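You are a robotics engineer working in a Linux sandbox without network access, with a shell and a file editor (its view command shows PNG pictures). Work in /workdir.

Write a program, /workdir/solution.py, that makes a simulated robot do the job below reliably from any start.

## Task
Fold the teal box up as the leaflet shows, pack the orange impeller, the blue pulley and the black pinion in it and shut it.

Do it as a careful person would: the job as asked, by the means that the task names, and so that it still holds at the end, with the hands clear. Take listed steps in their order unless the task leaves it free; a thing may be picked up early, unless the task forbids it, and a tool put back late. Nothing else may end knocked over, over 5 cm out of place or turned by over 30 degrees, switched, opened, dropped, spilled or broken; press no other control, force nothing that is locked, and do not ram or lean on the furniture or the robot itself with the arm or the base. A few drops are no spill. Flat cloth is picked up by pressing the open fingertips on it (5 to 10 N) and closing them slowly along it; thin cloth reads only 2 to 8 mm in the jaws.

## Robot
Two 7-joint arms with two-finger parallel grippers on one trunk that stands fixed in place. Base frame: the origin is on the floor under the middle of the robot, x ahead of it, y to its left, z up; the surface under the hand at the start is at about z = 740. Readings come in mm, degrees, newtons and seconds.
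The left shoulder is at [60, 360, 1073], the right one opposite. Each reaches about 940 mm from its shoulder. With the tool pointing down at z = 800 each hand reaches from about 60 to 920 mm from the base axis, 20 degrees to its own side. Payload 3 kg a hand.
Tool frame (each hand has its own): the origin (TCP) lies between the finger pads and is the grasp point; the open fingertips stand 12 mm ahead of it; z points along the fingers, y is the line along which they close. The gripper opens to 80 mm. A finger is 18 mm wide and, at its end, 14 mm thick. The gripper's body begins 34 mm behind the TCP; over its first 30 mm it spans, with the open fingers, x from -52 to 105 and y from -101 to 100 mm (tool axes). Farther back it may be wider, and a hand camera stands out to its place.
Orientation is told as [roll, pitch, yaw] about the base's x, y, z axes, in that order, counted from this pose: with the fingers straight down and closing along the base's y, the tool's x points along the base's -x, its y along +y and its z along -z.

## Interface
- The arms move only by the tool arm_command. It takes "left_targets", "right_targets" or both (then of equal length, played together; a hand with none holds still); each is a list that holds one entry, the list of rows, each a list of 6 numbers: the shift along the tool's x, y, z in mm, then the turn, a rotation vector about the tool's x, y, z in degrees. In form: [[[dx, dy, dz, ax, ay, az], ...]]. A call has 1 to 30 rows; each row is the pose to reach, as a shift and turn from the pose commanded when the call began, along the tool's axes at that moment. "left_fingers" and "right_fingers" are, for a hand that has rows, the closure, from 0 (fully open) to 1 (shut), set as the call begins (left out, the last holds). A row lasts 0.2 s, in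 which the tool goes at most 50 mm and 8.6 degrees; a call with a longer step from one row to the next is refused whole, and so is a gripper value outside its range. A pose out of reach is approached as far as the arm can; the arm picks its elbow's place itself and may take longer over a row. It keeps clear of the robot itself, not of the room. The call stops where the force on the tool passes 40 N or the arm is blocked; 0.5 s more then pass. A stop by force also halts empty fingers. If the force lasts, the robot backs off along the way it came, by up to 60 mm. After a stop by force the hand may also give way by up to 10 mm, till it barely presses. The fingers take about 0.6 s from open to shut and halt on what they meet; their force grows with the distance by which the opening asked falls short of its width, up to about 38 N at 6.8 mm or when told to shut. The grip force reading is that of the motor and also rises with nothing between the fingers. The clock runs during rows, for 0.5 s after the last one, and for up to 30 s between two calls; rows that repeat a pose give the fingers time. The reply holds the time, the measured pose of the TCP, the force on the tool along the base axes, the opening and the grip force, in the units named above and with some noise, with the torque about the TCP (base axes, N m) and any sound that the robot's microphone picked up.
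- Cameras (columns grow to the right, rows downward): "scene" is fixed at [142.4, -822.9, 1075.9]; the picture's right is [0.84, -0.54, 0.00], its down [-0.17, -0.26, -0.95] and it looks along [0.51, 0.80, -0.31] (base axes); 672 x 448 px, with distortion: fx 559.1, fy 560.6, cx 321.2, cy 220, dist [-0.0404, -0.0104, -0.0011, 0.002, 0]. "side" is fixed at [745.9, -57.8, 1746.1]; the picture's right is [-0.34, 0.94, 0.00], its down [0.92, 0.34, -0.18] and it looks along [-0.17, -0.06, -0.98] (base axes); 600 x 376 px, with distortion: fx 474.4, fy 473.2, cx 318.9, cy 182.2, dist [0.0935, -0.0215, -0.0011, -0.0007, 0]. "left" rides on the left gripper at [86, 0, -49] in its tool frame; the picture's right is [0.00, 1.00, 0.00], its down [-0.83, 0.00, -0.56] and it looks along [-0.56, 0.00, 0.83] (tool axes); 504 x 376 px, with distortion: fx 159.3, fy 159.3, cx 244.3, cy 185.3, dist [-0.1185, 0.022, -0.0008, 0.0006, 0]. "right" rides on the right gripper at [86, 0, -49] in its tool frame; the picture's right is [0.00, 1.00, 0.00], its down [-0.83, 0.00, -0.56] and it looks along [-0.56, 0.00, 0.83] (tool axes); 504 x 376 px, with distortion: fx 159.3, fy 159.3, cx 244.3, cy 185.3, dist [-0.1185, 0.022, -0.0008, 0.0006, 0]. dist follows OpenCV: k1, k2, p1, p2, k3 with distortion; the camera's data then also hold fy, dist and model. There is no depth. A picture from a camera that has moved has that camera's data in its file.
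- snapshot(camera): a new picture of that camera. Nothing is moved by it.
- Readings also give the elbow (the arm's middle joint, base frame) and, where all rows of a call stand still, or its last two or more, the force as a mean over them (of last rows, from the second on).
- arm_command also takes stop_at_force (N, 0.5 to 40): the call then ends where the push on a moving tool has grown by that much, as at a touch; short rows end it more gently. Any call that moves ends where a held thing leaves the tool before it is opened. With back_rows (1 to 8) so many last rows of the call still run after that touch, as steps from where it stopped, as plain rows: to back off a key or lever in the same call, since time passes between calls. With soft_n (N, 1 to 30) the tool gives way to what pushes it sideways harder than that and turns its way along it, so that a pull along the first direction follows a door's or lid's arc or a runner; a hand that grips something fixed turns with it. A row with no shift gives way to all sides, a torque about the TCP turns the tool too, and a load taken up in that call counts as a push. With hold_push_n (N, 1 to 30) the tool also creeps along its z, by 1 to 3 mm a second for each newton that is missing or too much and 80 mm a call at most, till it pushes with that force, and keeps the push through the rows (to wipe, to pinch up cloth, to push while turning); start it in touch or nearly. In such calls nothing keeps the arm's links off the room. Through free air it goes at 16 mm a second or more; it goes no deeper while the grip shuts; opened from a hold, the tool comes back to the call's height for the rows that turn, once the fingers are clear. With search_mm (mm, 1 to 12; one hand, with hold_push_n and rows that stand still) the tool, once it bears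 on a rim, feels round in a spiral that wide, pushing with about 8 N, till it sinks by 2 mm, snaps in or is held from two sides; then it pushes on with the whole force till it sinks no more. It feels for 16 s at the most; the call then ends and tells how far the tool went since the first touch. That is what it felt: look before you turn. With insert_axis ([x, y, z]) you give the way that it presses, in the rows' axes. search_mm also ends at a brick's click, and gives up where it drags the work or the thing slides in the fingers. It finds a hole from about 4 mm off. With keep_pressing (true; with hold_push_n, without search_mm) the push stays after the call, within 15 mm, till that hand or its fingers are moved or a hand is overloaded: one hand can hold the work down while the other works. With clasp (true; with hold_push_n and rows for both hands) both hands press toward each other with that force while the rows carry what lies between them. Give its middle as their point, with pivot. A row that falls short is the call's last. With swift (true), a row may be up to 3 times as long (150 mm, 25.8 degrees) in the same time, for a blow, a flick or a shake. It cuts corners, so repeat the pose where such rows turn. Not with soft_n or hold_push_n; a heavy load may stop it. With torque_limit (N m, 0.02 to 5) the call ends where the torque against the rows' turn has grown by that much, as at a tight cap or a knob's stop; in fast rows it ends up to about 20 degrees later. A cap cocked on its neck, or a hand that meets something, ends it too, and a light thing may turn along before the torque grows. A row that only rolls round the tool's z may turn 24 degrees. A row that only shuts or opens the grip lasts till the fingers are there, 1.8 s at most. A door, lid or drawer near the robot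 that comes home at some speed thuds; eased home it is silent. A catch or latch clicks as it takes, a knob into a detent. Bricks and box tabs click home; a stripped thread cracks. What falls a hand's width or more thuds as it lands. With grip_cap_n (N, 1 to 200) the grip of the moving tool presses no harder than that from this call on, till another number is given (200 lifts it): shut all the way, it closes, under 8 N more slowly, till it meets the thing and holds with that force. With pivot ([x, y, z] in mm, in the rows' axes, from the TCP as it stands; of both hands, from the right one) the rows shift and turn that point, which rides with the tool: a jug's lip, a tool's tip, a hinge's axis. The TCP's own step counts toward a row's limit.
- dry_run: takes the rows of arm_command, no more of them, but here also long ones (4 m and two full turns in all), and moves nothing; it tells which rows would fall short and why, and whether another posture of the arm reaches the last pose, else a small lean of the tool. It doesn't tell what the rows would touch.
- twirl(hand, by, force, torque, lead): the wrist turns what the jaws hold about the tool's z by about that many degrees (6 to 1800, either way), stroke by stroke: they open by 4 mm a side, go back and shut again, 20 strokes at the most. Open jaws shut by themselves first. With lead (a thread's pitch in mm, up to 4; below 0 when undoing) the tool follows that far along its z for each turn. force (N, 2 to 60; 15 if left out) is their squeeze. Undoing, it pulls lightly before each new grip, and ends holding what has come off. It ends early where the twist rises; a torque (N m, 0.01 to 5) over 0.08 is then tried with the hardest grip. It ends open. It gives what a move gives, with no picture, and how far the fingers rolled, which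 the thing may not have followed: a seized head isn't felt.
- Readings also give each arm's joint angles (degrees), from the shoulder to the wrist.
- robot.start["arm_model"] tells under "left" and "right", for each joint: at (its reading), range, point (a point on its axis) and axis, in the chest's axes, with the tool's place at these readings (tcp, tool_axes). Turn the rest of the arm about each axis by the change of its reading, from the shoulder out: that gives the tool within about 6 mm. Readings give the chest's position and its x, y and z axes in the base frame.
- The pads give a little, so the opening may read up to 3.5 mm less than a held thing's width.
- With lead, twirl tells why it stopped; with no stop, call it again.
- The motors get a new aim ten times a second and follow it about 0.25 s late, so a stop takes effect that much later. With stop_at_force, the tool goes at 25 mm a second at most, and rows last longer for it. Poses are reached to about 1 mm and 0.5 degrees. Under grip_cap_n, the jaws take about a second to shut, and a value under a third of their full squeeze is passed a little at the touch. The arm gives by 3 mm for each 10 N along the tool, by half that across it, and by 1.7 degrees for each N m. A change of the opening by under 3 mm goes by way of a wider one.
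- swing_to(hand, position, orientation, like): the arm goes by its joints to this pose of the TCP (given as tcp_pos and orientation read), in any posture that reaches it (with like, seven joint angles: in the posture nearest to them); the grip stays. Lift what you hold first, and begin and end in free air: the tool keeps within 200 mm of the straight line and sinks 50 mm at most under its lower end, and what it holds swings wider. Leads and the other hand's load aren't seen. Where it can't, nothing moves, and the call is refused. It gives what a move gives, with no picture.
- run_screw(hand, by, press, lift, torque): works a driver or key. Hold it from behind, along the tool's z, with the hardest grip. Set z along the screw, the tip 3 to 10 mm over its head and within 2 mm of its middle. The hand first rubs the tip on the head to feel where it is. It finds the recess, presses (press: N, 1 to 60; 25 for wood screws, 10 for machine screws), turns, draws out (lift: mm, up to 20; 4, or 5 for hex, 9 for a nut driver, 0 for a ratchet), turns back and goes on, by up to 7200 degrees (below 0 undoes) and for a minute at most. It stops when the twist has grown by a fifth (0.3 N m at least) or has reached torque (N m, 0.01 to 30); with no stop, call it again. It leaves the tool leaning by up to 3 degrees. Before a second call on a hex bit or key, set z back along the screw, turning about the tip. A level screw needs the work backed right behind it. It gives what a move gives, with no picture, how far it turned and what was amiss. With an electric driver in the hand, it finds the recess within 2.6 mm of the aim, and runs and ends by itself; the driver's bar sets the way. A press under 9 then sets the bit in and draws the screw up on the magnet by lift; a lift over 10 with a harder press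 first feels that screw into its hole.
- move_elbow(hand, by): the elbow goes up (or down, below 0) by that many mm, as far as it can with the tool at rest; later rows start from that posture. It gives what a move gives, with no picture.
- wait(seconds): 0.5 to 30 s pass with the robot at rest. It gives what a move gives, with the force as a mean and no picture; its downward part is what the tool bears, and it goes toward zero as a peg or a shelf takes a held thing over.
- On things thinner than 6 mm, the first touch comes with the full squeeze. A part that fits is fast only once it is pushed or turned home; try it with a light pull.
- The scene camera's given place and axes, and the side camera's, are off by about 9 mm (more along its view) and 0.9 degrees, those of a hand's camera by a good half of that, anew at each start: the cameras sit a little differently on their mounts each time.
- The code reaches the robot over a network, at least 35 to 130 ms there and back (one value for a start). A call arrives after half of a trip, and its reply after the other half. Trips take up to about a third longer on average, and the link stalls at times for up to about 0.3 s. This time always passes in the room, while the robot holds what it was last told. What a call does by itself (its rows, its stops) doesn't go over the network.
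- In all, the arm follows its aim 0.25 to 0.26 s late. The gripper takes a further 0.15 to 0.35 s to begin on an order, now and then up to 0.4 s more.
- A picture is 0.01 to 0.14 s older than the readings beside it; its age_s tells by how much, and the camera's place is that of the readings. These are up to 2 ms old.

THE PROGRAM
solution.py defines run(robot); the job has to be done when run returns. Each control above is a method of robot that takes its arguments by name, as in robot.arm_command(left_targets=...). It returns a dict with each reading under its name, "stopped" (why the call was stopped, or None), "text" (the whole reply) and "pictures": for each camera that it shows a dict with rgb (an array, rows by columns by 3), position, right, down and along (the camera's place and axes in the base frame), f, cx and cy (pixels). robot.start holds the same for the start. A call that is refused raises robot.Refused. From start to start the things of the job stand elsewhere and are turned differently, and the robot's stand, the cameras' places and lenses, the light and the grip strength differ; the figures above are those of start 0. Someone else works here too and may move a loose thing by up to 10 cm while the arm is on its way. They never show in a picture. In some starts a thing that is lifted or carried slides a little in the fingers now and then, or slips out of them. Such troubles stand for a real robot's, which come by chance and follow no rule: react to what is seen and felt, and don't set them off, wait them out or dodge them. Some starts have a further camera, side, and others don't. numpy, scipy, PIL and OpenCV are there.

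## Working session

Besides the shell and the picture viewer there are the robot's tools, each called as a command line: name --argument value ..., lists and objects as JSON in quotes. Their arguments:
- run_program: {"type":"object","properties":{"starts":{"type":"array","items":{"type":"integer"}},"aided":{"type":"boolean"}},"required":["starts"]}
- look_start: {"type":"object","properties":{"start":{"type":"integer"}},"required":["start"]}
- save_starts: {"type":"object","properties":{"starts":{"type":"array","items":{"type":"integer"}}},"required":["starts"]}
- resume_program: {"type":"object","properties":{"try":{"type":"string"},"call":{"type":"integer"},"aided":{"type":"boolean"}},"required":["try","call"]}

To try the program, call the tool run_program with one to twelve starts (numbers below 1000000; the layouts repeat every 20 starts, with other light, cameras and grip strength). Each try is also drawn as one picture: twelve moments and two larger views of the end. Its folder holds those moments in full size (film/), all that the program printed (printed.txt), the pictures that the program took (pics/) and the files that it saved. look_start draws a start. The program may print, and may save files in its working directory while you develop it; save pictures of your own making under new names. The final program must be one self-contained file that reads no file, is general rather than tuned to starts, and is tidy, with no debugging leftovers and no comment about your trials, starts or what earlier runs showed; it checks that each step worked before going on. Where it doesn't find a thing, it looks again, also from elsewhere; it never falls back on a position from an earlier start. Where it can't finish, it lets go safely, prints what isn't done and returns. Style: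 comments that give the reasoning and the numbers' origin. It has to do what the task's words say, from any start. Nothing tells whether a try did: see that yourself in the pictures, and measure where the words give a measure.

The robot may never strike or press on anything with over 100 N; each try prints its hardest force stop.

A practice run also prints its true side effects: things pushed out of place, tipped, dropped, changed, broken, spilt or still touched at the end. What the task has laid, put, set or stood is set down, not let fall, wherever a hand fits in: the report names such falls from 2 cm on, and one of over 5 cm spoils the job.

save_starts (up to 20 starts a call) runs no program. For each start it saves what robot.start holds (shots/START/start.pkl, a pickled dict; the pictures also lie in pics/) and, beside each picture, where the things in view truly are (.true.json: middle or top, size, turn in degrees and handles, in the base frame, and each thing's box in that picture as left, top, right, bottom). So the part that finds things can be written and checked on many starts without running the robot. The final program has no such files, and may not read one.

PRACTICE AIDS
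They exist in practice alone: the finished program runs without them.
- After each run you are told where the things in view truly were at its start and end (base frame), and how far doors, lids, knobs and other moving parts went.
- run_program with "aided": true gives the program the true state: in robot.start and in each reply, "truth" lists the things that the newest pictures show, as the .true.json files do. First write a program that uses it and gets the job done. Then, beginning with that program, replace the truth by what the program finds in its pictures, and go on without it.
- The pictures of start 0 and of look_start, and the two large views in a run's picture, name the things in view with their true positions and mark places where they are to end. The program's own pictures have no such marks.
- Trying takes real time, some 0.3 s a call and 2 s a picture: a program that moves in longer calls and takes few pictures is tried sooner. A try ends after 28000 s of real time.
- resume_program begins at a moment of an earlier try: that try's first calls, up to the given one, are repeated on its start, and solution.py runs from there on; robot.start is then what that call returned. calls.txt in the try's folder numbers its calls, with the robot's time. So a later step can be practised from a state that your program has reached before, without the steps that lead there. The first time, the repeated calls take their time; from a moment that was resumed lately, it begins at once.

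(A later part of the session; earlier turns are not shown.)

```bash
cd /workdir; ls; wc -l src/*.py; cat src/e_job.py
```

```text
dev
log.txt
pics
runs
shots
solution.py
src
start0
verbose.txt
  153 src/a_geo.py
  260 src/b_see.py
  194 src/c_arm.py
  188 src/d_work.py
  537 src/e_job.py
 1332 total


# ---------------------------------------------------------------- the job

# The TCP's height over a part's foot. In the box the gripper's body then just clears the walls; the
# pulley is taken higher, as its thin upper flange would wedge in the notch across the pads.
GRASP = {"impeller": 20.0, "pinion": 20.0, "pulley": 25.0}
SHOULDER = vec(60, 360, TABLE)
# The fingers of each part clear the walls and the parts before it; all clear the wings and flap.
SLOTS = {"impeller": Pose((-33, 15, CARD), upright(X)), "pinion": Pose((33, 15, CARD), upright(X)),
         "pulley": Pose((0, -38, CARD), upright(-Y))}
# For the tray and for the lid: `room` must be free table, for the card and the grippers' bodies
# (the side toward the robot may overhang); no part may stand in `fingers`.
EDGES = [*BLANK, (-185, 185, -135, 135)]
TRAY = {"room": [(-250, 70, -150, 170), (-135, 70, -225, 350)], "fingers": [*EDGES, (-10, 30, -290, 0)]}
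LID = {"room": [(-235, 70, -100, 310), (-110, 70, 300, 480)],
       "fingers": [(-105, 105, -110, 150), (-45, 45, -235, 0), (-185, 185, 145, 300), (-75, 75, 300, 410)]}


class Job(Bench):
    def __init__(self, robot):
        super().__init__(robot)
        self.parts, self.packed, self.made = {}, set(), set()
        self.free = self.taken = None

    # ------------------------------------------------------------ finding things

    def survey(self):
        """Find the blank, the cameras' errors, the parts and the free table."""
        views = [self.hands.view(hand) for hand in HANDS]
        state = find_blank(views, self.state)
        if state is None:
            self.hands.move({"left": [Pose((520, 60, TABLE + 330), DOWN)],
                             "right": [Pose((520, -330, TABLE + 330), DOWN)]})
            raise Fault("the blank isn't in sight")
        self.state = state
        # Two looks, a quarter turn apart, tell a camera's shift from the blank's.
        close = []
        for left, right in ((Pose((0, -170, 220), upright(-Y)), Pose((0, 230, 220), upright(Y))),
                            (Pose((0, -130, 130), upright(X)), Pose((0, 250, 130), upright(X)))):
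            frame = self.square_frame()
            self.hands.move({"left": [frame @ left] * 2, "right": [frame @ right] * 2})
            close += [self.hands.view(hand) for hand in HANDS]
        state, agreeing = fit(close, state, {**PLACE, **MOUNTS})
        if agreeing < 0.7 * sum(len(view.edges(state, 12)[0]) for view in close) or agreeing < 300:
            raise Fault("the pictures of the blank don't agree")
        self.state = state
        for name in PARTS:
            self.parts[name] = self.seek(name, views + close, box_pose(state) @ (-150 * Y), 400)
        self.free, self.taken = map_table(views + close, state, self.parts.values())
        self.park(*HANDS)

    def seek(self, name, views, near, within):
        """A part's place; if these views don't show it, the left hand looks from higher up."""
        place = find_part(views, self.state, name, near, within)
        for shift in ((0, 0), (-70, 90), (70, 90), (0, -90)):
            if place is not None:
                return place
            now, x, y = self.hands.aim["left"], *(near[:2] + shift)
            self.hands.move({"left": [now.at_height(max(now.p[2], TABLE + 200)),
                                      Pose((np.clip(x, 440, 600), y, TABLE + 250), DOWN)]})
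            place = find_part([self.hands.view("left")], self.state, name, near, max(within, 300))
        if place is None:
            raise Fault(f"the {name} isn't in sight")
        return place

    def best_place(self, stage):
        """Where the box should lie for a stage. The arms have most room round (520, -50)."""
        shape = cover(on_table(*GRID[100, 150, :2], 180), stage["room"])[:201, :301]
        blocked = 1 - overlap(self.free, shape)
        cost = 20000 * blocked + abs(GRID[..., 0] - 520) + abs(GRID[..., 1] + 50)
        return on_table(*GRID[best_cell(-cost)][:2], 180)

    # ------------------------------------------------------------ making room

    def swept(self, goal):
        """The cells that the blank and the fingers at its edges cross on its way to a goal."""
        now = vec(self.state["x"], self.state["y"], self.state["yaw"] % 360)
        zone = LID["fingers"] if "front wall" in self.made else EDGES
        return np.any([cover(on_table(*place), zone) for place in np.linspace(now, (*goal.p[:2], 180), 9)],
                      axis=0)

    def make_room(self, stage):
        """Look, set aside the parts that are in a stage's way, and draw the box to its place."""
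        self.park(*HANDS)
        self.look()
        goal = self.best_place(stage)
        needed = self.swept(goal) | cover(goal, stage["fingers"])
        for name in sorted(set(PARTS) - self.packed):
            seen = find_part(self.views, self.state, name, self.parts[name], 150)
            self.parts[name] = self.parts[name] if seen is None else seen
        for name in sorted(set(PARTS) - self.packed, key=lambda part: -self.parts[part][1]):
            if (needed & (distance_to(self.parts[name]) < 32)).any():
                self.set_aside(name, needed | cover(self.best_place(LID), LID["fingers"]))
        if self.standing():
            self.draw_to(goal)

    def spare_spot(self, name, needed):
        """The nearest free spot that the left hand reaches well, with room for its fingers."""
        slack = np.min([distance_from(needed) - 32, distance_from(~self.free) - 30,
                        distance_from(self.taken) - 62, distance_to(SHOULDER) - 340,
                        765 - distance_to(SHOULDER), GRID[..., 1] - self.state["y"] + 90,
                        *(distance_to(self.parts[other]) - 64 for other in PARTS if other != name)], axis=0)
        cell = best_cell(30 * np.minimum(slack, 12) - distance_to(self.parts[name]))
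        if slack[cell] < 0:
            raise Fault(f"there is no room to set the {name} aside")
        return GRID[cell]

    def set_aside(self, name, needed):
        grasp = self.pick(name)
        spot = self.spare_spot(name, needed)
        self.carry(name, self.grasp_at(name, spot, PARTS[name] + 14, grasp.R))
        self.parts[name] = spot
        self.park("left")

    def draw_to(self, goal):
        """Slide the box by a standing wall: the front if it is made, else a side."""
        for _ in range(3):
            off = goal.inverse() @ box_pose(self.state)
            if np.linalg.norm(off.p) < 15 and abs(off.R[1, 0]) < sin(4):
                return
            if "front wall" in self.made:
                grasps, thickness = [("left", Pose((0, -83.2, 38), upright(X)))], 3 * CARD
            else:
                grasps, thickness = [(hand, side_pose(self.standing()[0], 50 * OUTWARD[hand] + 36 * Z,
                                                      upright(OUTWARD[hand]))) for hand in HANDS], CARD
            here = box_pose(self.state).inverse()
            parked = {hand: [here @ self.hands.aim[hand]] for hand in HANDS}
            hand, grasp = grasps[self.stance(*({**parked, hand: [grasp, here @ goal @ grasp]}
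                                               for hand, grasp in grasps))]
            self.hover(hand, grasp, gap=56)
            self.look()
            self.lower(hand, grasp)
            self.pinch(hand, grasp, thickness)
            self.look()
            # Lifted by 1 mm, the card slides lightly; it is turned slowly for its length.
            held, start = self.aim(hand), vec(self.state["x"], self.state["y"], self.state["yaw"] % 360)
            way = [on_table(*place) @ held + Z for place in np.linspace(start, (*goal.p[:2], 180), 16)]
            self.hands.move({hand: [*way, goal @ held]}, step=15)
            self.state.update(x=goal.p[0], y=goal.p[1], yaw=180.0)
            self.let_go(hand, 56)
            self.park(hand)
            self.look()
        raise Fault("the box doesn't follow the hand")

    # ------------------------------------------------------------ handling parts

    def obstacles(self, but):
        """Points on what stands up: the box's panels and the other parts."""
        points = [rim.mean(axis=0) + share * (rim - rim.mean(axis=0))
                  for rim in np.split(rims(self.state, [Z])[0], RIM_ENDS) for share in (1, 0.6, 0.2)]
        points += [GRID[distance_to(place) < 27] + 27 * Z for name, place in self.parts.items() if name != but]
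        points = np.vstack(points)
        return points[points[:, 2] > TABLE + 6]

    def grasp_at(self, name, place, gap, like):
        """The parts are round, so the hand is turned to where it meets least."""
        points, tall = self.obstacles(name), GRID[self.taken]
        on_card = cover(box_pose(self.state), BLANK)[cell_of(place)]
        place = place + (GRASP[name] + CARD * (on_card and "front wall" not in self.made)) * Z

        def cost(pose):
            x, y, _ = ((tall - pose.p) @ pose.R).T
            under_body = ((abs(x) < 42) & (abs(y) < 112)) | ((-64 < x) & (x < 115) & (abs(y) < 45))
            return (max(0, clear_height(pose, points, gap, GRASP[name]) - place[2]) + under_body.sum()
                    - 0.1 * np.trace(like.T @ pose.R))

        return min((Pose(place, turn(Z, yaw) @ DOWN) for yaw in range(-90, 91, 15)), key=cost)

    def pick(self, name):
        """Grasp a part, after a look from right above it has shown it where it was thought."""
        for _ in range(4):
            grasp = self.grasp_at(name, self.parts[name], 80, DOWN)
            now = self.hands.aim["left"]
            self.hands.move({"left": [now.at_height(max(now.p[2], TABLE + 90)), *[grasp + 65 * Z] * 2]}, gap=80)
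            self.hands.settle("left")
            thought = self.parts[name]
            self.parts[name] = self.seek(name, [self.hands.view("left")], thought, 150)
            shift = self.parts[name] - thought
            if np.linalg.norm(shift) < 8 and self.hands.aim["left"].p[2] < TABLE + 100:
                self.lower("left", box_pose(self.state).inverse() @ (grasp + shift))
                self.move("left", *[self.aim("left")] * 9, gap=0, grip_cap_n=18)
                self.check_held(name)
                return grasp + shift
        raise Fault(f"the {name} doesn't stay in its place")

    def check_held(self, name):
        # The pads sink between teeth and vanes, so the opening may read well under the diameter.
        if not PARTS[name] - 10 < self.hands.gap("left") < PARTS[name] + 3:
            raise Fault(f"the {name} isn't in the hand")

    def carry(self, name, goal):
        """Carry the part no higher than the way asks, and set it down."""
        way, points = self.hands.rows("left", [goal], 15), self.obstacles(name)
        way = [self.hands.aim["left"], *way]
        need = maximum_filter1d([max(TABLE + GRASP[name] + 12, clear_height(pose, points, PARTS[name], GRASP[name]))
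                                 for pose in way], 3)
        # It rises once and sinks once.
        heights = np.minimum(np.maximum.accumulate(need), np.maximum.accumulate(need[::-1])[::-1])
        self.hands.move({"left": [way[0].at_height(heights[0])] * 2})
        self.check_held(name)
        self.hands.move({"left": [pose.at_height(z) for pose, z in zip(way, heights)]}, step=20)
        self.parts[name] = goal.at_height(TABLE).p
        self.check_held(name)
        self.hands.move({"left": [goal + -2 * Z]}, step=3, stop_at_force=3)
        if self.hands.pose("left").p[2] > goal.p[2] + 12:
            raise Fault(f"something is under the {name}")
        self.let_go("left", PARTS[name] + 10)

    # ------------------------------------------------------------ folding

    def peel(self, crease):
        """No finger gets under flat card. Its tip, pushed into the cut edge, lifts that by friction;
        the edge then stays up far enough to get a finger behind it."""
        hand = crease.lifter
        self.lower(hand, crease.beside(5))
        self.hands.settle(hand)
        felt = self.move(hand, crease.beside(-4), step=2, stop_at_force=2)
        level = felt * (self.aim(hand).p - crease.beside(0).p) * Z
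        # Card that overhangs the table would buckle downward, so there the finger comes in rising.
        if felt or self.free[cell_of(box_pose(self.state) @ crease.on_edge(0, 26).p)]:
            self.move(hand, crease.beside(0.4) + level)
        # The two wrists give 0.5 mm for each newton, and about 10 N are needed.
        self.move(hand, *[crease.on_edge(0, 6) + level] * 3, step=2)
        self.move(hand, *(crease.on_edge(angle, 6 + angle / 12) + level for angle in range(4, 49, 4)))
        self.leave(hand, 35 * crease.out)
        self.look(**{crease.name: 20})

    def fold_panel(self, least, *creases):
        """Fold a panel well past its mark: card springs back to about half of its deepest fold."""
        crease = creases[self.stance(*(crease.plan() for crease in creases))]
        name, hand = crease.name, crease.lifter
        self.hover(crease.holder, crease.hold, gap=76)
        self.hover(hand, crease.beside(0), gap=0)
        self.check_unmoved()
        self.hold_down(crease.holder, crease.hold, 29)
        self.check_unmoved()
        for _ in range(3):
            if self.state[name] < 8:
                self.peel(crease)
        if self.state[name] < 8:
            raise Fault(f"the {name} didn't come up")
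        first = self.state[name]
        depth = min(9, crease.length * sin(first) - CARD / 2)
        self.lower(hand, crease.behind(first, -12, depth))
        # The finger leads the arc at first, so that the edge doesn't slip over its tip.
        arc = [crease.behind(angle, np.interp(angle, (40, 90), (4.5, 0)), depth)
               for angle in (first, first, *np.arange(first, crease.over, 8), *[crease.over] * 4)]
        self.move(hand, *arc, step=8)
        self.move(hand, *(crease.behind(angle, 0, depth) for angle in np.arange(crease.over, 75, -10)),
                  crease.behind(75, -10, depth))
        self.state[name] = crease.over / 2
        self.park(hand)
        self.leave(crease.holder, 70 * Z)
        self.park(crease.holder)
        # Folded so far, a side has bent its ears back against the flat walls.
        ears = {ear: -15 for ear, panel in PANELS.items() if panel.parent == name}
        self.look(**{name: crease.over / 2}, **ears)
        if self.state[name] < least:
            raise Fault(f"the {name} doesn't stand")

    def standing(self):
        return [side for side in SIDES if self.state[f"{side} side"] > 65]

    def fold_side(self, count):
        """Fold sides till so many stand. The first is the one that the arms get at best."""
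        self.make_room(TRAY)
        if len(self.standing()) < count:
            sides = [side for side in SIDES if side not in self.standing()]
            if len(sides) == 2 and (self.taken & cover(box_pose(self.state), [(-260, 0, -180, 180)])).any():
                sides = ["near"]
            # The holder leans back, so that the near side passes under its camera.
            self.fold_panel(65, *(Crease(f"{side} side", 160, holder,
                                         by_tips(upright(X, -7), vec(15 if side == "near" else 25, 0, CARD)
                                                 + 70 * OUTWARD[holder]),
                                         -68 * OUTWARD[holder], upright(-OUTWARD[holder]))
                                  for side in sides for holder in HANDS))

    def hold_side(self, hand, side, worker_poses, gap):
        """Pinch a side near the hand's own end, while the other hand waits over its first pose."""
        worker = HANDS[hand == "left"]
        grasp = side_pose(side, (55 if hand == "left" else 62) * OUTWARD[hand] + 36 * Z,
                          upright(OUTWARD[hand], 18))
        self.stance({hand: [grasp], worker: worker_poses})
        outward = 5 * PANELS[f"{side} side"].out
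        self.hover(hand, grasp + outward, gap=50)
        self.hover(worker, worker_poses[0], gap=gap)
        self.check_unmoved()
        self.lower(hand, grasp + outward)
        self.pinch(hand, grasp, CARD)
        self.state[f"{side} side"] = 88.0
        self.check_unmoved()

    def fold_ear(self, side, end):
        """One finger sweeps the ear round its crease, till it lies along the side's inside."""
        self.make_room(TRAY)
        holder, hand = HANDS if end == "back" else HANDS[::-1]
        name, rest, R = f"{side} {end} ear", self.state[f"{side} side"], upright(OUTWARD[hand], 17)

        def pose(outward, beyond):
            """The inner finger, from the ear's crease; the TCP of the 34 mm open hand is 24 further."""
            return side_pose(side, (outward + 24) * X + (83.2 + beyond) * OUTWARD[hand] + 23 * Z - TIP * R[:, 2], R)

        way = [pose(42, 34), pose(-5, 38), pose(-25, 30), pose(-33, 12), pose(-33, -34), pose(-31.5, -34)]
        self.hold_side(holder, side, [way[0], way[-1]], 34)
        self.lower(hand, way[0])
        self.move(hand, *way[1:], step=12)
        # A back ear is squeezed flat and then rests square. A front ear is left springy, so that
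        # it leans on the front wall and leaves room for the inner wall.
        if end == "back" and not 5 < self.grip(hand, 0) < 12:
            raise Fault(f"the {name} isn't between the fingers")
        self.move(hand, *[way[-1]] * 4, pose(-33, 24), gap=34, step=15)
        self.park(hand)
        self.let_go(holder, 40)
        self.park(holder)
        self.look(**{name: 93 if end == "back" else 77, f"{side} side": rest})
        if self.state[name] < 55:
            raise Fault(f"the {name} doesn't stay in")

    def fold_front(self):
        """Raise the front, roll its inner wall over the ears, and press the tabs home."""
        self.make_room(TRAY)

        def finger(y, z):
            """The left hand, 50 mm open, by its inner finger's back; the other ends outside the wall."""
            return by_edge(upright(X), vec(10, y, z), Y, 50)

        def astride(y, z):
            return by_tips(upright(X), vec(10, y, z))

        self.hold_side("right", "near", [finger(-204, 2), finger(-42, 20)], 50)
        # With the blank tipped up, the finger gets a hold low on the edge, which then stays on it.
        held = self.aim("right")
        self.move("right", held + 18 * Z, step=6)
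        self.lower("left", finger(-204, 2))
        self.push("left", Y, 6)
        self.move("right", *[held] * 6, step=6)
        self.push("right", -Z, 14)
        self.hands.settle("left")
        self.move("left", *(finger(-86.5 - 101 * cos(angle), 101 * sin(angle) - np.interp(angle, (6, 69), (8.5, 10.5)))
                            for angle in range(10, 91, 8)), step=15)
        self.look(front_wall=78, wall_top=21, inner_wall=9)
        if self.state["front wall"] < 50:
            raise Fault("the front didn't come up")
        self.hands.settle("left")
        self.move("left", *(finger(-86.5 + 40 * sin(angle), 55 + 38 * cos(angle)) for angle in range(15, 91, 15)),
                  finger(-42, 55), step=10)
        for _ in range(3):
            # The inner wall may have pushed an ear ahead of it; rocking it lets the ear slip back.
            self.move("left", *[finger(-42, 52), finger(-42, 52), finger(-42, 66), finger(-42, 66)] * 6, step=5)
            if not self.move("left", finger(-42, 20), step=4, stop_at_force=15):
                break
            self.move("left", finger(-42, 66), step=7)
        else:
            raise Fault("the inner wall doesn't go down")
        self.state.update({"front wall": 90.0, "wall top": 80.0, "inner wall": 99.0, "near side": 89.0,
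                           "far side": 89.0, "near front ear": 90.0, "far front ear": 90.0})
        # The walls are squeezed together, and then the gripper's body presses the wall's top down
        # between lightly shut fingers, till both tabs click.
        self.hands.clicks = 0
        for _ in range(3):
            self.move("left", *[astride(-76.2, 14)] * 4, *[astride(-76.2, 7)] * 2, gap=24, step=4)
            self.move("left", *[astride(-83.2, 7)] * 6, gap=0, step=2)
            self.grip("left", 0, grip_cap_n=6)
            self.move("left", astride(-83.2, -3), step=2, stop_at_force=25)
            self.grip("left", 24, grip_cap_n=200)
            if self.hands.clicks >= 2:
                break
        self.let_go("left", 30)
        self.park("left")
        self.let_go("right", 40)
        self.park("right")
        self.look(front_wall=90)
        if self.hands.clicks < 2 or self.state["front wall"] < 80:
            raise Fault("the tabs aren't home")
        self.state["front wall"] = 90.0
        self.made.add("front wall")

    def fold_lid_panel(self, name):
        """The lid has no catch: it is the far wing and the flap that hold it, by rubbing on the
        walls. So they are left springy; the near wing, which no finger will guide, is set square."""
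        self.make_room(LID)
        on_lid = by_tips(upright(-Y, 10), vec(0, 175, CARD))
        least, crease = {
            "near wing": (85, Crease(name, 178, "right", by_tips(upright(Y, 15), vec(0, 299, CARD)),
                                     203 * Y, upright(-Y))),
            "far wing": (35, Crease(name, 92, "left", on_lid, 266 * Y, upright(Y), upright(Y, 10))),
            "flap": (70, Crease(name, 152, "left", on_lid, 0 * Y, upright(X), upright(Y, 10))),
        }[name]
        self.fold_panel(least, crease)

    def raise_lid(self):
        """Swing the back wall and the lid up by the near wing; they stay a finger's room off the table."""
        self.make_room(LID)
        hold = by_tips(upright(-Y, 45), vec(0, -79, 53))
        grasp = Pose((75.5, 250, 33), turn(Y, -3) @ upright(Y, 20))

        def swung(angle):
            return about(PANELS["back wall"].hinge, X, angle) @ grasp

        self.stance({"left": [hold], "right": [grasp, swung(66)]})
        self.hover("left", hold, gap=80)
        self.hover("right", grasp, gap=30)
        self.check_unmoved()
        self.hold_down("left", hold, 22)
        self.check_unmoved()
        self.lower("right", grasp)
        self.pinch("right", grasp, CARD)
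        self.move("right", *map(swung, (*range(6, 67, 6), *range(60, 19, -5))), step=25)
        self.grip("right", 30)
        self.leave("right", -60 * swung(20).R[:, 2])
        self.state["back wall"] = 16.0
        self.leave("left", 30 * Z)
        self.park(*HANDS)
        self.look(back_wall=16, lid=0)
        if self.state["back wall"] < 10:
            raise Fault("the lid doesn't stay up")

    # ------------------------------------------------------------ packing and shutting

    def in_box(self, place):
        return abs((box_pose(self.state).inverse() @ place)[:2]).max() < 50

    def pack(self, name):
        self.park(*HANDS)
        self.look()
        self.hands.set_elbow("left", 15)
        self.pick(name)
        self.carry(name, box_pose(self.state) @ SLOTS[name] + GRASP[name] * Z)
        self.move("left", *[Pose((-60, 0, 130), upright(X))] * 2)
        self.parts[name] = self.seek(name, [self.hands.view("left")], self.parts[name], 150)
        if not self.in_box(self.parts[name]):
            raise Fault(f"the {name} isn't in the box")
        self.packed.add(name)

    def shut(self):
        self.park(*HANDS)
        self.look(back_wall=self.state["back wall"], lid=self.state["lid"])
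        hold = by_tips(upright(-Y, 50), vec(0, -79, 53))
        wall, lid = self.state["back wall"], self.state["lid"]
        first = lid_pose(wall, lid, 147, 35, aside=10)
        self.stance({"left": [hold], "right": [first, lid_pose(90, 24, 128, 35), lid_pose(90, 58, 128, 18, 92),
                                               lid_pose(90, 79, 95, 15, 92, aside=20, roll=0)]})
        self.hover("left", hold, gap=80)
        self.check_unmoved()
        self.hold_down("left", hold, 26)
        self.check_unmoved()
        self.move("right", (first + 45 * Y).at_height(self.aim("right").p[2]), first + 45 * Y, first + 4 * Y, gap=76)
        self.move("right", *(lid_pose(angle, lid, 147, 35, aside=10) for angle in np.linspace(wall, 90, 8)),
                  *(lid_pose(90, angle, reach, 35, aside=10) for angle, reach in ((10, 140), (18, 132), (24, 128))),
                  step=25)
        # The outer finger folds the far wing in along its arc, and holds it so till it is inside.
        self.move("right", *(lid_pose(90, 24, 128, 35, wing, clear)
                             for wing, clear in ((45, 0), (55, 4), (65, 6), (75, 6), (85, 6), (92, 6), (92, 6))), step=4)
        self.move("right", *(lid_pose(90, angle, 128, 47 - angle / 2, 92, np.interp(angle, (24, 35), (6, 1)))
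                             for angle in (30, 35, 40, 45, 52, 58, 58)), step=6)

        def press(angle, reach):
            return lid_pose(90, angle, reach, 15, 92, aside=20, roll=0)

        self.move("right", lid_pose(90, 58, 128, 18, 92, aside=12), press(60, 115), step=10)
        self.state.update({"back wall": 90.0, "lid": 60.0, "far wing": 90.0})
        self.leave("left", 8 * Z)

        def tuck(y, z):
            return by_tips(upright(-Y, 45), vec(0, y, z))

        self.move("left", tuck(-110, 68), gap=0)
        self.move("right", press(66, 105), press(71, 95), press(71, 95), step=10)
        self.state["lid"] = 71.0
        self.look(lid=71)
        self.move("left", *[tuck(-78, 68)] * 3, step=5)
        self.move("right", press(76, 95), press(79, 95), press(79, 95), step=10)
        self.move("left", tuck(-130, 72))
        self.move("right", press(85, 100), press(91, 105), press(91, 105), step=5)
        self.state.update({"lid": 90.0, "flap": 90.0})
        self.leave("right", 60 * Z)
        self.park(*HANDS)
        # From the side, the lid's far edge shows against the table.
        self.move("left", *[Pose((0, -30, 150), upright(X))] * 2)
        self.look(back_wall=90, lid=90, flap=90, near_wing=90, far_wing=90)
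        if self.state["back wall"] + self.state["lid"] < 176:
            raise Fault("the lid doesn't stay shut")

    # ------------------------------------------------------------ when a step fails

    def withdraw(self):
        """Set down what is held, open, and back away along the fingers."""
        for hand in HANDS:
            self.hands.settle(hand)
            pose = self.hands.aim[hand]
            if self.hands.gap(hand) > 30 and self.hands.reading[f"{hand}_grasp_force"] > 10:
                self.hands.move({hand: [pose.at_height(TABLE + 18)]}, step=3, stop_at_force=3)
            self.grip(hand, min(80, self.hands.gap(hand) + 20), grip_cap_n=200)
            if pose.p[2] < TABLE + 150:
                self.leave(hand, -60 * self.aim(hand).R[:, 2])

    def recover(self):
        """Take stock from the ends: any crease may have changed, and the box may lie elsewhere."""
        if self.free is not None:
            self.park(*HANDS)
            self.look(**{name: self.state[name] for name, panel in PANELS.items() if panel.parent})

    def steps(self):
        return [
            ("find the blank and the parts", self.survey),
            ("fold a side", partial(self.fold_side, 1)),
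            ("fold the other side", partial(self.fold_side, 2)),
            *((f"fold the {side} {end} ear", partial(self.fold_ear, side, end))
              for end in ("back", "front") for side in SIDES),
            ("fold the front", self.fold_front),
            *((f"fold the {name}", partial(self.fold_lid_panel, name)) for name in ("near wing", "far wing", "flap")),
            ("raise the lid", self.raise_lid),
            *((f"pack the {name}", partial(self.pack, name)) for name in SLOTS),
            ("shut the lid", self.shut),
        ]

    def attempt(self, words, step):
        for retry in range(4):
            try:
                if retry:
                    self.recover()
                step()
                return True
            except (Fault, self.hands.robot.Refused) as fault:
                print(f"Trying to {words}: {fault}")
                with suppress(Fault, self.hands.robot.Refused):
                    self.withdraw()
        return False


def run(robot):
    job = Job(robot)
    steps = job.steps()
    while steps and job.attempt(*steps[0]):
        steps.pop(0)
    print("Not done: " + ", ".join(words for words, _ in steps) if steps else "The box is packed and shut.")
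```

```bash
cd /workdir; cat src/d_work.py
```

```text
# ---------------------------------------------------------------- working on the box

PARK = {"left": Pose((0, -200, 170), upright(-Y)), "right": Pose((0, 260, 170), upright(Y))}


class Bench:
    """Looks and moves in the box's frame."""

    def __init__(self, robot):
        self.hands = Hands(robot)
        self.state = dict.fromkeys([*PANELS, *MOUNTS, *PLACE], 0.0)
        self.swivels = dict.fromkeys(HANDS, 0)
        self.views = []

    def look(self, **expected):
        """Fit the box's place, and the creases named, starting from their expected angles."""
        expected = {name.replace("_", " "): angle for name, angle in expected.items()}
        views = [self.hands.view(hand) for hand in HANDS]
        guess, free = {**self.state, **expected}, {**PLACE, **dict.fromkeys(expected, 15.0)}
        state, agreeing = min((fit(views, first, free) for first in (guess, search(views, guess, free))),
                              key=lambda found: misfit(views, found[0], guess))
        if agreeing < 30:
            raise Fault("the box doesn't look as it should")
        moved = np.linalg.norm(box_pose(state).p - box_pose(self.state).p)
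        self.state, self.views = state, views
        return moved

    def aim(self, hand):
        return box_pose(self.state).inverse() @ self.hands.aim[hand]

    def move(self, hand, *poses, **options):
        box = box_pose(self.state)
        return self.hands.move({hand: [box @ pose for pose in poses]}, **options)

    def grip(self, hand, gap, **options):
        """Set the opening; the jaws need up to 0.75 s to begin and 0.6 s to get there."""
        self.move(hand, *[self.aim(hand)] * 6, gap=gap, **options)
        return self.hands.gap(hand)

    def push(self, hand, way, force, *poses):
        """Push one way with a steady force, at rest or through the poses, and keep on pushing."""
        self.move(hand, *(poses or [self.aim(hand)] * 9), hold_push_n=force, keep_pressing=True,
                  insert_axis=list(way @ self.aim(hand).R))

    def leave(self, hand, shift):
        """Step off a contact into free air."""
        self.hands.settle(hand)
        self.move(hand, *[self.aim(hand) + shift] * 2)
        self.hands.settle(hand)

    def let_go(self, hand, gap):
        self.grip(hand, gap, grip_cap_n=200)
        self.leave(hand, 60 * Z)

    def hover(self, hand, pose, gap):
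        """Go over a pose, with the fingertips well above the 54 mm walls."""
        self.move(hand, pose.at_height(140), gap=gap)
        self.hands.settle(hand)
        # On the way the robot has let the elbow drift. Swinging it back may dip the tool by 50 mm.
        self.hands.set_elbow(hand, self.swivels[hand])
        self.move(hand, pose.at_height(90))
        self.hands.settle(hand)

    def lower(self, hand, pose):
        """Go straight down to a pose that should be free, feeling for what may be in the way."""
        self.move(hand, pose.at_height(self.aim(hand).p[2]))
        if self.move(hand, pose, step=5, stop_at_force=7):
            raise Fault(f"something is in the {hand} hand's way")

    def hold_down(self, hand, pose, force):
        """Press the fingertips on the card, which they touch at this pose."""
        self.lower(hand, pose + 9 * Z)
        if not self.move(hand, pose + -5 * Z, step=3, stop_at_force=3):
            raise Fault("the card isn't under the fingers")
        # Built up in one go, the push would overshoot toward the 40 N at which the robot stops.
        self.push(hand, -Z, 0.7 * force)
        self.push(hand, -Z, force)

    def pinch(self, hand, pose, thickness):
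        """Shut the fingers on a standing wall."""
        self.move(hand, *[pose] * 6, gap=0)
        if not thickness - 2.5 < self.hands.gap(hand) < thickness + 4:
            raise Fault("the wall isn't between the fingers")

    def square_frame(self):
        """Like the box's frame, but square to the robot and where both arms have room."""
        return on_table(np.clip(self.state["x"], 460, 540), self.state["y"], 180)

    def park(self, *hands):
        """Lift each hand to its own end, from where its camera sees the whole box."""
        top = rims(self.state, [Z])[0][:, 2].max()
        paths = {}
        for hand in hands:
            now, goal = self.hands.aim[hand], self.square_frame() @ PARK[hand]
            paths[hand] = [now.at_height(max(now.p[2], top + 45, TABLE + 90)),
                           goal.at_height(max(goal.p[2], top + 45))]
        self.hands.move(paths)
        for hand in hands:
            self.hands.settle(hand)

    def stance(self, *plans):
        """Of several plans {hand: poses}, take the roomiest, and set the elbows for it."""
        box = box_pose(self.state)
        rated = [self.hands.best_elbows([(box @ left, box @ right)
                                         for left, right in product(plan["left"], plan["right"])])
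                 for plan in plans]
        room, *swivels = max(rated)
        if room == -np.inf:
            raise Fault("the box lies out of the hands' reach")
        self.swivels = dict(zip(HANDS, swivels))
        for hand, swivel in self.swivels.items():
            self.hands.set_elbow(hand, swivel)
        return rated.index(max(rated))

    def check_unmoved(self):
        if self.look() > 15:
            raise Fault("the box has been moved")


class Crease:
    """How one flat panel is folded over: one hand holds the blank down, the other's shut fingers
    lift the panel's edge at a spot along the crease."""

    def __init__(self, name, over, holder, hold, spot, peel, fold=None):
        self.name, self.over, self.holder, self.hold = name, over, holder, hold
        self.lifter = HANDS[holder == "left"]
        panel = PANELS[name]
        self.out, self.axis, self.length = panel.out, panel.axis, panel.length
        self.hinge = panel.hinge + spot
        # Tilted by 2 degrees, the fingertip meets the table with its leading edge only.
        self.peel = turn(panel.axis, 2) @ peel
        self.fold = self.peel if fold is None else turn(panel.axis, 2) @ fold

    def beside(self, z):
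        """The finger 6 mm off the flat panel's edge."""
        point = self.hinge * (1, 1, 0) + self.out * (self.length + 6) + z * Z
        return by_edge(self.peel, point, -self.out)

    def on_edge(self, angle, bite):
        """The fingertip low on the cut edge, and pushed `bite` inward."""
        point = self.hinge + turn(self.axis, angle) @ (self.length * self.out - 1.1 * Z) - bite * self.out
        return by_edge(self.peel, point, -self.out)

    def behind(self, angle, lead=0.0, depth=9.0):
        """The finger behind the panel, its tip `depth` below the edge, and `lead` further in."""
        radius, drop = (self.length, depth) if angle <= 90 else (self.length - depth, 0)
        point = (self.hinge + self.out * (radius * cos(angle) + CARD / 2 * sin(angle) - lead)
                 + Z * (radius * sin(angle) - CARD / 2 * cos(angle) - drop))
        return by_edge(self.fold, point, -self.out)

    def plan(self):
        return {self.holder: [self.hold], self.lifter: [self.beside(0), self.behind(self.over)]}


def side_pose(side, point, R):
    """A pose by a side wall held at 88 degrees; point is (outward, Y, up from the crease)."""
    panel = PANELS[f"{side} side"]
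    return Pose(panel.hinge, turn(panel.axis, -2)) @ Pose(point * (panel.out + Y + Z), R)


def lid_pose(wall, lid, reach, tilt, wing=45.0, clear=0.0, aside=0.0, roll=None):
    """The right hand, 76 mm open, behind the lid, for these angles of back wall and lid.

    One fingertip is on the lid's back, `reach` from its crease (`clear` off it), the other on the
    far wing, 36 mm from its crease (`aside` off it); the hand is rolled to touch both. The fingers
    lean back from the upright by `tilt`. Under a lid that is still low, they bear its front edge.
    """
    along, back = vec(0, cos(wall + lid), sin(wall + lid)), vec(0, sin(wall + lid), -cos(wall + lid))
    if roll is None:
        roll = np.degrees(np.arcsin((36 * sin(wing) + CARD / 2 * (1 - cos(wing)) + clear) / 76))
    closing, behind = -cos(roll) * X - sin(roll) * back, -sin(roll) * X + cos(roll) * back
    slope = wall + lid - 90 + tilt
    z, x = -cos(slope) * along - sin(slope) * behind, -sin(slope) * along + cos(slope) * behind
    crease = PANELS["back wall"].hinge + PANELS["back wall"].length * vec(0, cos(wall), sin(wall))
    foot = (crease + (CARD / 2 + clear) * back
            - X * (77.1 + 36 * cos(wing) + CARD / 2 * sin(wing) + aside - 76 * cos(roll)))
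    tip = foot + reach * along if slope >= 0 else foot + 163 * along + (163 - reach) * z
    return by_tips(np.c_[x, np.cross(z, x), z], tip + 38 * closing + np.interp(slope, (0, 60), (8, 5)) * x)


def clear_height(pose, points, gap, foot):
    """The least height of the TCP at which the upright hand, with a part in it, clears the points."""
    x, y, _ = ((points - pose.p) @ pose.R).T
    underside = np.select([np.hypot(x, y) < 34, (abs(x) < 16) & (abs(y) < gap / 2 + 28),
                           (-58 < x) & (x < 111) & (abs(y) < 107)], [-foot, -TIP, 34], np.inf)
    return (points[:, 2] - underside).max() + 5
```

```bash
cd /workdir; cat src/a_geo.py src/c_arm.py
```

```text
"""Fold the teal mailer box, pack the impeller, the pulley and the pinion, and shut it.

The program keeps a model of the box (its place and the angle of each crease) and fits it to the
hand cameras' pictures after each step. All hand poses are laid out in the box's frame: the origin
is on the table under the middle of the floor, X points to the side nearer the robot, Y to the lid.
The left hand works from the front (-Y), the right hand from the lid's end. Units: mm, degrees, N.
"""
from contextlib import suppress
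from functools import partial
from itertools import product

import cv2
import numpy as np
from scipy.ndimage import maximum_filter1d
from scipy.optimize import least_squares
from scipy.spatial.transform import Rotation

X, Y, Z = np.eye(3)
HANDS = ("left", "right")
SIDES = ("near", "far")
TABLE = 740.0
PARTS = {"impeller": 52.0, "pinion": 52.0, "pulley": 46.0}  # diameters; none is over 27 high


class Fault(Exception):
    """A step did not go as it should."""


# ---------------------------------------------------------------- geometry

def vec(*values):
    return np.array(values, float)


def cos(degrees):
    return np.cos(np.radians(degrees))


def sin(degrees):
    return np.sin(np.radians(degrees))


def turn(axis, degrees):
    return cv2.Rodrigues(axis * np.radians(degrees))[0]


class Pose:
    """A place p and an attitude R. `a @ b` chains poses or carries points; `a + v` shifts."""

    def __init__(self, p=(0, 0, 0), R=np.eye(3)):
        self.p, self.R = vec(*p), R

    def __matmul__(self, other):
        if isinstance(other, Pose):
            return Pose(self @ other.p, self.R @ other.R)
        return np.asarray(other) @ self.R.T + self.p

    def __add__(self, shift):
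        return Pose(self.p + shift, self.R)

    def inverse(self):
        return Pose(-self.p @ self.R, self.R.T)

    def at_height(self, z):
        return Pose((*self.p[:2], z), self.R)


def about(point, axis, degrees):
    R = turn(axis, degrees)
    return Pose(point - R @ point, R)


def on_table(x, y, yaw):
    return Pose((x, y, TABLE), turn(Z, yaw))


# ---------------------------------------------------------------- the box

CARD = 3.0


class Panel:
    """A stiff piece of the blank, as it lies flat. Its crease runs through the card's middle."""

    def __init__(self, parent, out, crease, outline):
        self.parent, self.out, self.outline = parent, out, vec(*outline)
        self.hinge = out * crease + Z * CARD / 2
        self.axis = np.cross(out, Z)
        self.length = (self.outline @ out[:2]).max() - crease


def mirrored(*half):
    return [*half, *[(-x, y) for x, y in half[::-1]]]


def blank():
    """The panels, with the blank's measures as read off pictures taken from above."""
    tabs = (76, -193), (61, -193), (61, -196), (28, -196), (28, -193)
    panels = {
        "floor": Panel(None, Y, 0, mirrored((81.5, -86.5), (81.5, 86.4))),
        "front wall": Panel("floor", -Y, 86.5, mirrored((83, -86.5), (83, -139.3))),
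        "wall top": Panel("front wall", -Y, 137.8, mirrored((78.9, -137.8), (78.9, -144.3))),
        "inner wall": Panel("wall top", -Y, 144.3, mirrored((78.9, -144.3), *tabs)),
        "back wall": Panel("floor", Y, 86.4, mirrored((81.5, 86.4), (81.5, 137.6))),
        "lid": Panel("back wall", Y, 137.6, mirrored((78, 137.6), (78, 302.3))),
        "flap": Panel("lid", Y, 300.5, mirrored((72.3, 300.5), (61, 344.6))),
    }
    side = (81.5, -84.7), (132.6, -84.7), (132.6, 84.7), (81.5, 84.7)
    ear = (84.8, 83.2), (130.7, 83.2), (130.7, 121.5), (121, 142.8), (84.8, 142.8)
    wing = (77.1, 144.5), (89, 148.3), (97, 155), (108.4, 169.6), (120.2, 193), (120.2, 279), (77.1, 294.5)
    for name, sx in zip(SIDES, (1, -1)):
        panels[f"{name} side"] = Panel("floor", sx * X, 81.5, vec(*side) * (sx, 1))
        panels[f"{name} wing"] = Panel("lid", sx * X, 77.1, vec(*wing) * (sx, 1))
        for end, sy in (("front", -1), ("back", 1)):
            panels[f"{name} {end} ear"] = Panel(f"{name} side", sy * Y, 83.2, vec(*ear) * (sx, sy))
    return panels


PANELS = blank()
BLANK = [(-135, 135, -145, 145), (-80, 80, -197, 0), (-122, 122, 0, 346)]  # rectangles round it


def frames(state):
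    """Where each panel's flat outline has gone, in the box's frame, for these crease angles."""
    moved = {"floor": Pose()}
    for name, panel in PANELS.items():
        if panel.parent:
            moved[name] = moved[panel.parent] @ about(panel.hinge, panel.axis, state[name])
    return moved


def box_pose(state):
    return on_table(state["x"], state["y"], state["yaw"])


def rim_points(outline):
    """Points every 5 mm round an outline."""
    flat = np.vstack([np.linspace(a, b, int(np.linalg.norm(b - a) / 5) + 1, endpoint=False)
                      for a, b in zip(outline, np.roll(outline, -1, axis=0))])
    return np.c_[flat, np.zeros(len(flat))]


RIMS = {name: rim_points(panel.outline) for name, panel in PANELS.items()}
RIM_ENDS = np.cumsum([len(rim) for rim in RIMS.values()])[:-1]


def rims(state, eyes):
    """For each eye, all rim points in the base frame. The card's cut edge is dark, so the teal
    ends at the rim of the face that is turned to the eye."""
    box = box_pose(state)
    placed = [(box @ moved, RIMS[name]) for name, moved in frames(state).items()]
    return [np.vstack([pose @ (rim + Z * CARD * ((eye - pose.p) @ pose.R[:, 2] > CARD / 2))
                       for pose, rim in placed]) for eye in eyes]

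# ---------------------------------------------------------------- arms

DOWN = np.diag([-1.0, 1.0, -1.0])   # the tool's axes at orientation [0, 0, 0]
TIP = 12.4                          # fingertips ahead of the TCP
FINGER = 14.0                       # a fingertip's thickness
OUTWARD = {"left": -Y, "right": Y}  # each hand's own end of the box


def upright(camera, lean=0.0):
    """Fingers down, the hand's camera toward `camera`, and the hand leaning that way."""
    across = np.cross(-Z, camera)
    return turn(-across, lean) @ np.c_[camera, across, -Z]


def by_tips(R, point):
    """The pose that has the middle of the fingertips at a point."""
    return Pose(point - TIP * R[:, 2], R)


def by_edge(R, point, facing, gap=0.0):
    """The pose that has a fingertip's outer edge, the one that looks along `facing`, at a point."""
    x, y, _ = facing @ R
    # Across the closing line the tips are chamfered, and reach 8 mm.
    edge = vec(0, np.sign(y) * (gap / 2 + FINGER), TIP) if abs(y) > 0.7 else vec(8 * np.sign(x), 0, TIP)
    return Pose(point - R @ edge, R)


class Arm:
    """An arm's kinematics, to choose where the elbow goes when the hands work close together."""

    def __init__(self, start, hand):
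        model = start["arm_model"][hand]
        chest = Pose(start["chest position"], vec(*start["chest axes"]).T)
        self.sign = 1 if hand == "left" else -1
        self.zero, self.limits = vec(*model["at"]), vec(*model["range"]).T
        self.points, self.axes = chest @ model["point"], vec(*model["axis"]) @ chest.R.T
        self.tool = chest @ Pose(model["tcp"], vec(*model["tool_axes"]).T)

    def forward(self, joints):
        """The tool's pose, and a point on each joint's axis and its direction."""
        moved, points, axes = Pose(), [], []
        for point, axis, angle in zip(self.points, self.axes, joints - self.zero):
            points.append(moved @ point)
            axes.append(moved.R @ axis)
            moved = moved @ about(point, axis, angle)
        return moved @ self.tool, vec(*points), vec(*axes)

    def swivel(self, points):
        """How far the elbow is swung outward from its highest place."""
        line, elbow = points[4] - points[0], points[3] - points[0]
        line /= np.linalg.norm(line)
        up = Z - line * line[2]
        return np.degrees(np.arctan2(self.sign * np.cross(up, line) @ elbow, up @ elbow))

    def inverse(self, pose, swivel):
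        """Joint angles for a pose, by damped Newton steps from a bent arm; None if out of reach."""
        def error(joints):
            tool, points, _ = self.forward(joints)
            return np.r_[(pose.p - tool.p) / 5, np.degrees(cv2.Rodrigues(pose.R @ tool.R.T)[0][:, 0]),
                         swivel - self.swivel(points)]

        dx, dy, _ = pose.p - self.points[0]
        heading = np.degrees(np.arctan2(-self.sign * dy, dx))
        twist = np.degrees(np.arctan2(self.sign * pose.R[1, 0], -pose.R[0, 0]))
        joints = vec(heading - swivel, 35, 1.3 * swivel, 120, -1.3 * swivel, 25,
                     (heading - twist + 225) % 360 - 225)
        for _ in range(20):
            now = error(joints)
            if abs(now).max() < 0.2:
                return joints
            slope = vec(*((now - error(joints + 0.01 * d)) / 0.01 for d in np.eye(7))).T
            step = np.linalg.solve(slope.T @ slope + 1e-3 * np.eye(7), slope.T @ now)
            joints = np.clip(joints + step * min(1, 20 / abs(step).max()), *self.limits)
        return None

    def hull(self, joints):
        """Balls (x, y, z, radius) that cover the shoulder, the arm's middle and the wrist."""
        tool, points, axes = self.forward(joints)
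        shoulder, elbow, wrist = points[0], points[3], points[4]
        fore = axes[4] * np.sign(axes[4] @ (wrist - elbow))
        inner, along = -self.sign * axes[5], tool.R[:, 2]
        flange = tool.p - 210 * along
        parts = ([(shoulder - 300 * Z, shoulder, 70), (shoulder - 70 * axes[1], shoulder + 70 * axes[1], 62)],
                 [(shoulder, points[2], 60), (elbow - 55 * axes[3], elbow + 55 * axes[3], 60),
                  (wrist - 380 * fore, wrist - 200 * fore, 58)],
                 [(wrist - 190 * fore + 65 * inner, wrist + 88 * inner, 45), (wrist + 40 * inner, flange, 52),
                  (flange - 35 * along, flange + 70 * along, 48)])
        return [np.vstack([np.linspace([*a, r], [*b, r], 6) for a, b, r in part]) for part in parts]


def gap_between(a, b):
    return (np.linalg.norm(a[:, None, :3] - b[:, :3], axis=2) - a[:, None, 3] - b[:, 3]).min()


class Hands:
    """Moves in the base frame. Rows count from the commanded pose, so that is kept in `aim`."""

    def __init__(self, robot):
        self.robot, self.reading = robot, robot.start
        self.arms = {hand: Arm(robot.start, hand) for hand in HANDS}
        self.gains = {hand: colour_gains(robot.start["pictures"][hand]) for hand in HANDS}
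        self.aim = {hand: self.pose(hand) for hand in HANDS}
        self.clicks = 0

    def pose(self, hand):
        R = Rotation.from_euler("xyz", self.reading[f"{hand}_orientation"], degrees=True)
        return Pose(self.reading[f"{hand}_tcp_pos"], R.as_matrix() @ DOWN)

    def gap(self, hand):
        return self.reading[f"{hand}_finger_gap"]

    def view(self, hand):
        return View(hand, self.robot.snapshot(camera=hand)["pictures"][hand], self.gains[hand])

    def settle(self, hand):
        """In free air the hand is where it was told to be, so the reading renews the aim."""
        self.aim[hand] = self.pose(hand)

    def rows(self, hand, poses, step):
        """Straight lines through the poses, in rows of at most `step` mm and 8 degrees."""
        rows = [self.aim[hand]]
        for pose in poses:
            last = rows[-1]
            swing = cv2.Rodrigues(last.R.T @ pose.R)[0][:, 0]
            length = max(np.linalg.norm(pose.p - last.p) / step, np.degrees(np.linalg.norm(swing)) / 8)
            rows += [Pose(last.p + t * (pose.p - last.p), last.R @ cv2.Rodrigues(t * swing)[0])
                     for t in np.linspace(0, 1, int(length) + 2)[1:]]
        return rows[1:]

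    def move(self, paths, gap=None, step=35, **options):
        """Play {hand: poses}. True if a touch that was asked for ended it; other stops are faults."""
        paths = {hand: self.rows(hand, poses, step) for hand, poses in paths.items()}
        count = max(map(len, paths.values()))
        paths = {hand: rows + rows[-1:] * (count - len(rows)) for hand, rows in paths.items()}
        done = 0
        while done < count:
            order = dict(options)
            for hand, rows in paths.items():
                relative = [self.aim[hand].inverse() @ row for row in rows[done:done + 30]]
                order[f"{hand}_targets"] = [[[*row.p, *np.degrees(cv2.Rodrigues(row.R)[0][:, 0])]
                                             for row in relative]]
                if gap is not None:
                    order[f"{hand}_fingers"] = 1 - gap / 80
            self.reading = self.robot.arm_command(**order)
            self.clicks += str(self.reading.get("heard")).count("click")
            stop, short = self.reading["stopped"], "out of reach" in self.reading["text"]
            for hand, rows in paths.items():
                adrift = stop or short or "hold_push_n" in options
                self.aim[hand] = self.pose(hand) if adrift else rows[done:done + 30][-1]
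            if short:
                raise Fault("a pose is out of reach")
            if stop and "left the tool" in stop:
                # Card that springs out of the fingers counts as that too; callers read the gap.
                done += max(1, int(stop.split("row ")[1].split()[0]) - 1)
            elif stop and "was asked" in stop:
                return True
            elif stop:
                raise Fault(stop)
            else:
                done += 30
        return False

    def best_elbows(self, pairs):
        """The room between the arms, and the elbow swivels that give it, for (left, right) poses."""
        hulls = {}
        for (i, hand), swivel in product(enumerate(HANDS), (0, 15, 30, 45)):
            joints = [self.arms[hand].inverse(pair[i], swivel) for pair in pairs]
            if all(q is not None for q in joints):
                hulls[hand, swivel] = [self.arms[hand].hull(q) for q in joints]
        best = (-np.inf, 0, 0)
        for left, right in product((0, 15, 30, 45), repeat=2):
            if ("left", left) in hulls and ("right", right) in hulls:
                # The robot lets a wrist come no nearer to its own shoulder than 70 mm in this hull.
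                room = min(min(gap_between(np.vstack(a), np.vstack(b)), gap_between(a[0], a[2]) - 60,
                               gap_between(b[0], b[2]) - 60)
                           for a, b in zip(hulls["left", left], hulls["right", right]))
                best = max(best, (min(room, 60) - 0.05 * (left + right), left, right))
        return best

    def set_elbow(self, hand, swivel):
        """Swing the elbow while the tool stays; later rows keep that posture."""
        arm, pose = self.arms[hand], self.pose(hand)
        if abs(arm.swivel(arm.forward(vec(*self.reading[f"{hand}_joint angles"]))[1]) - swivel) < 8:
            return
        joints = arm.inverse(pose, swivel)
        if joints is not None:
            try:
                self.reading = self.robot.swing_to(hand=hand, position=list(pose.p), like=list(joints),
                                                   orientation=self.reading[f"{hand}_orientation"])
            except self.robot.Refused:
                return
            self.settle(hand)
```

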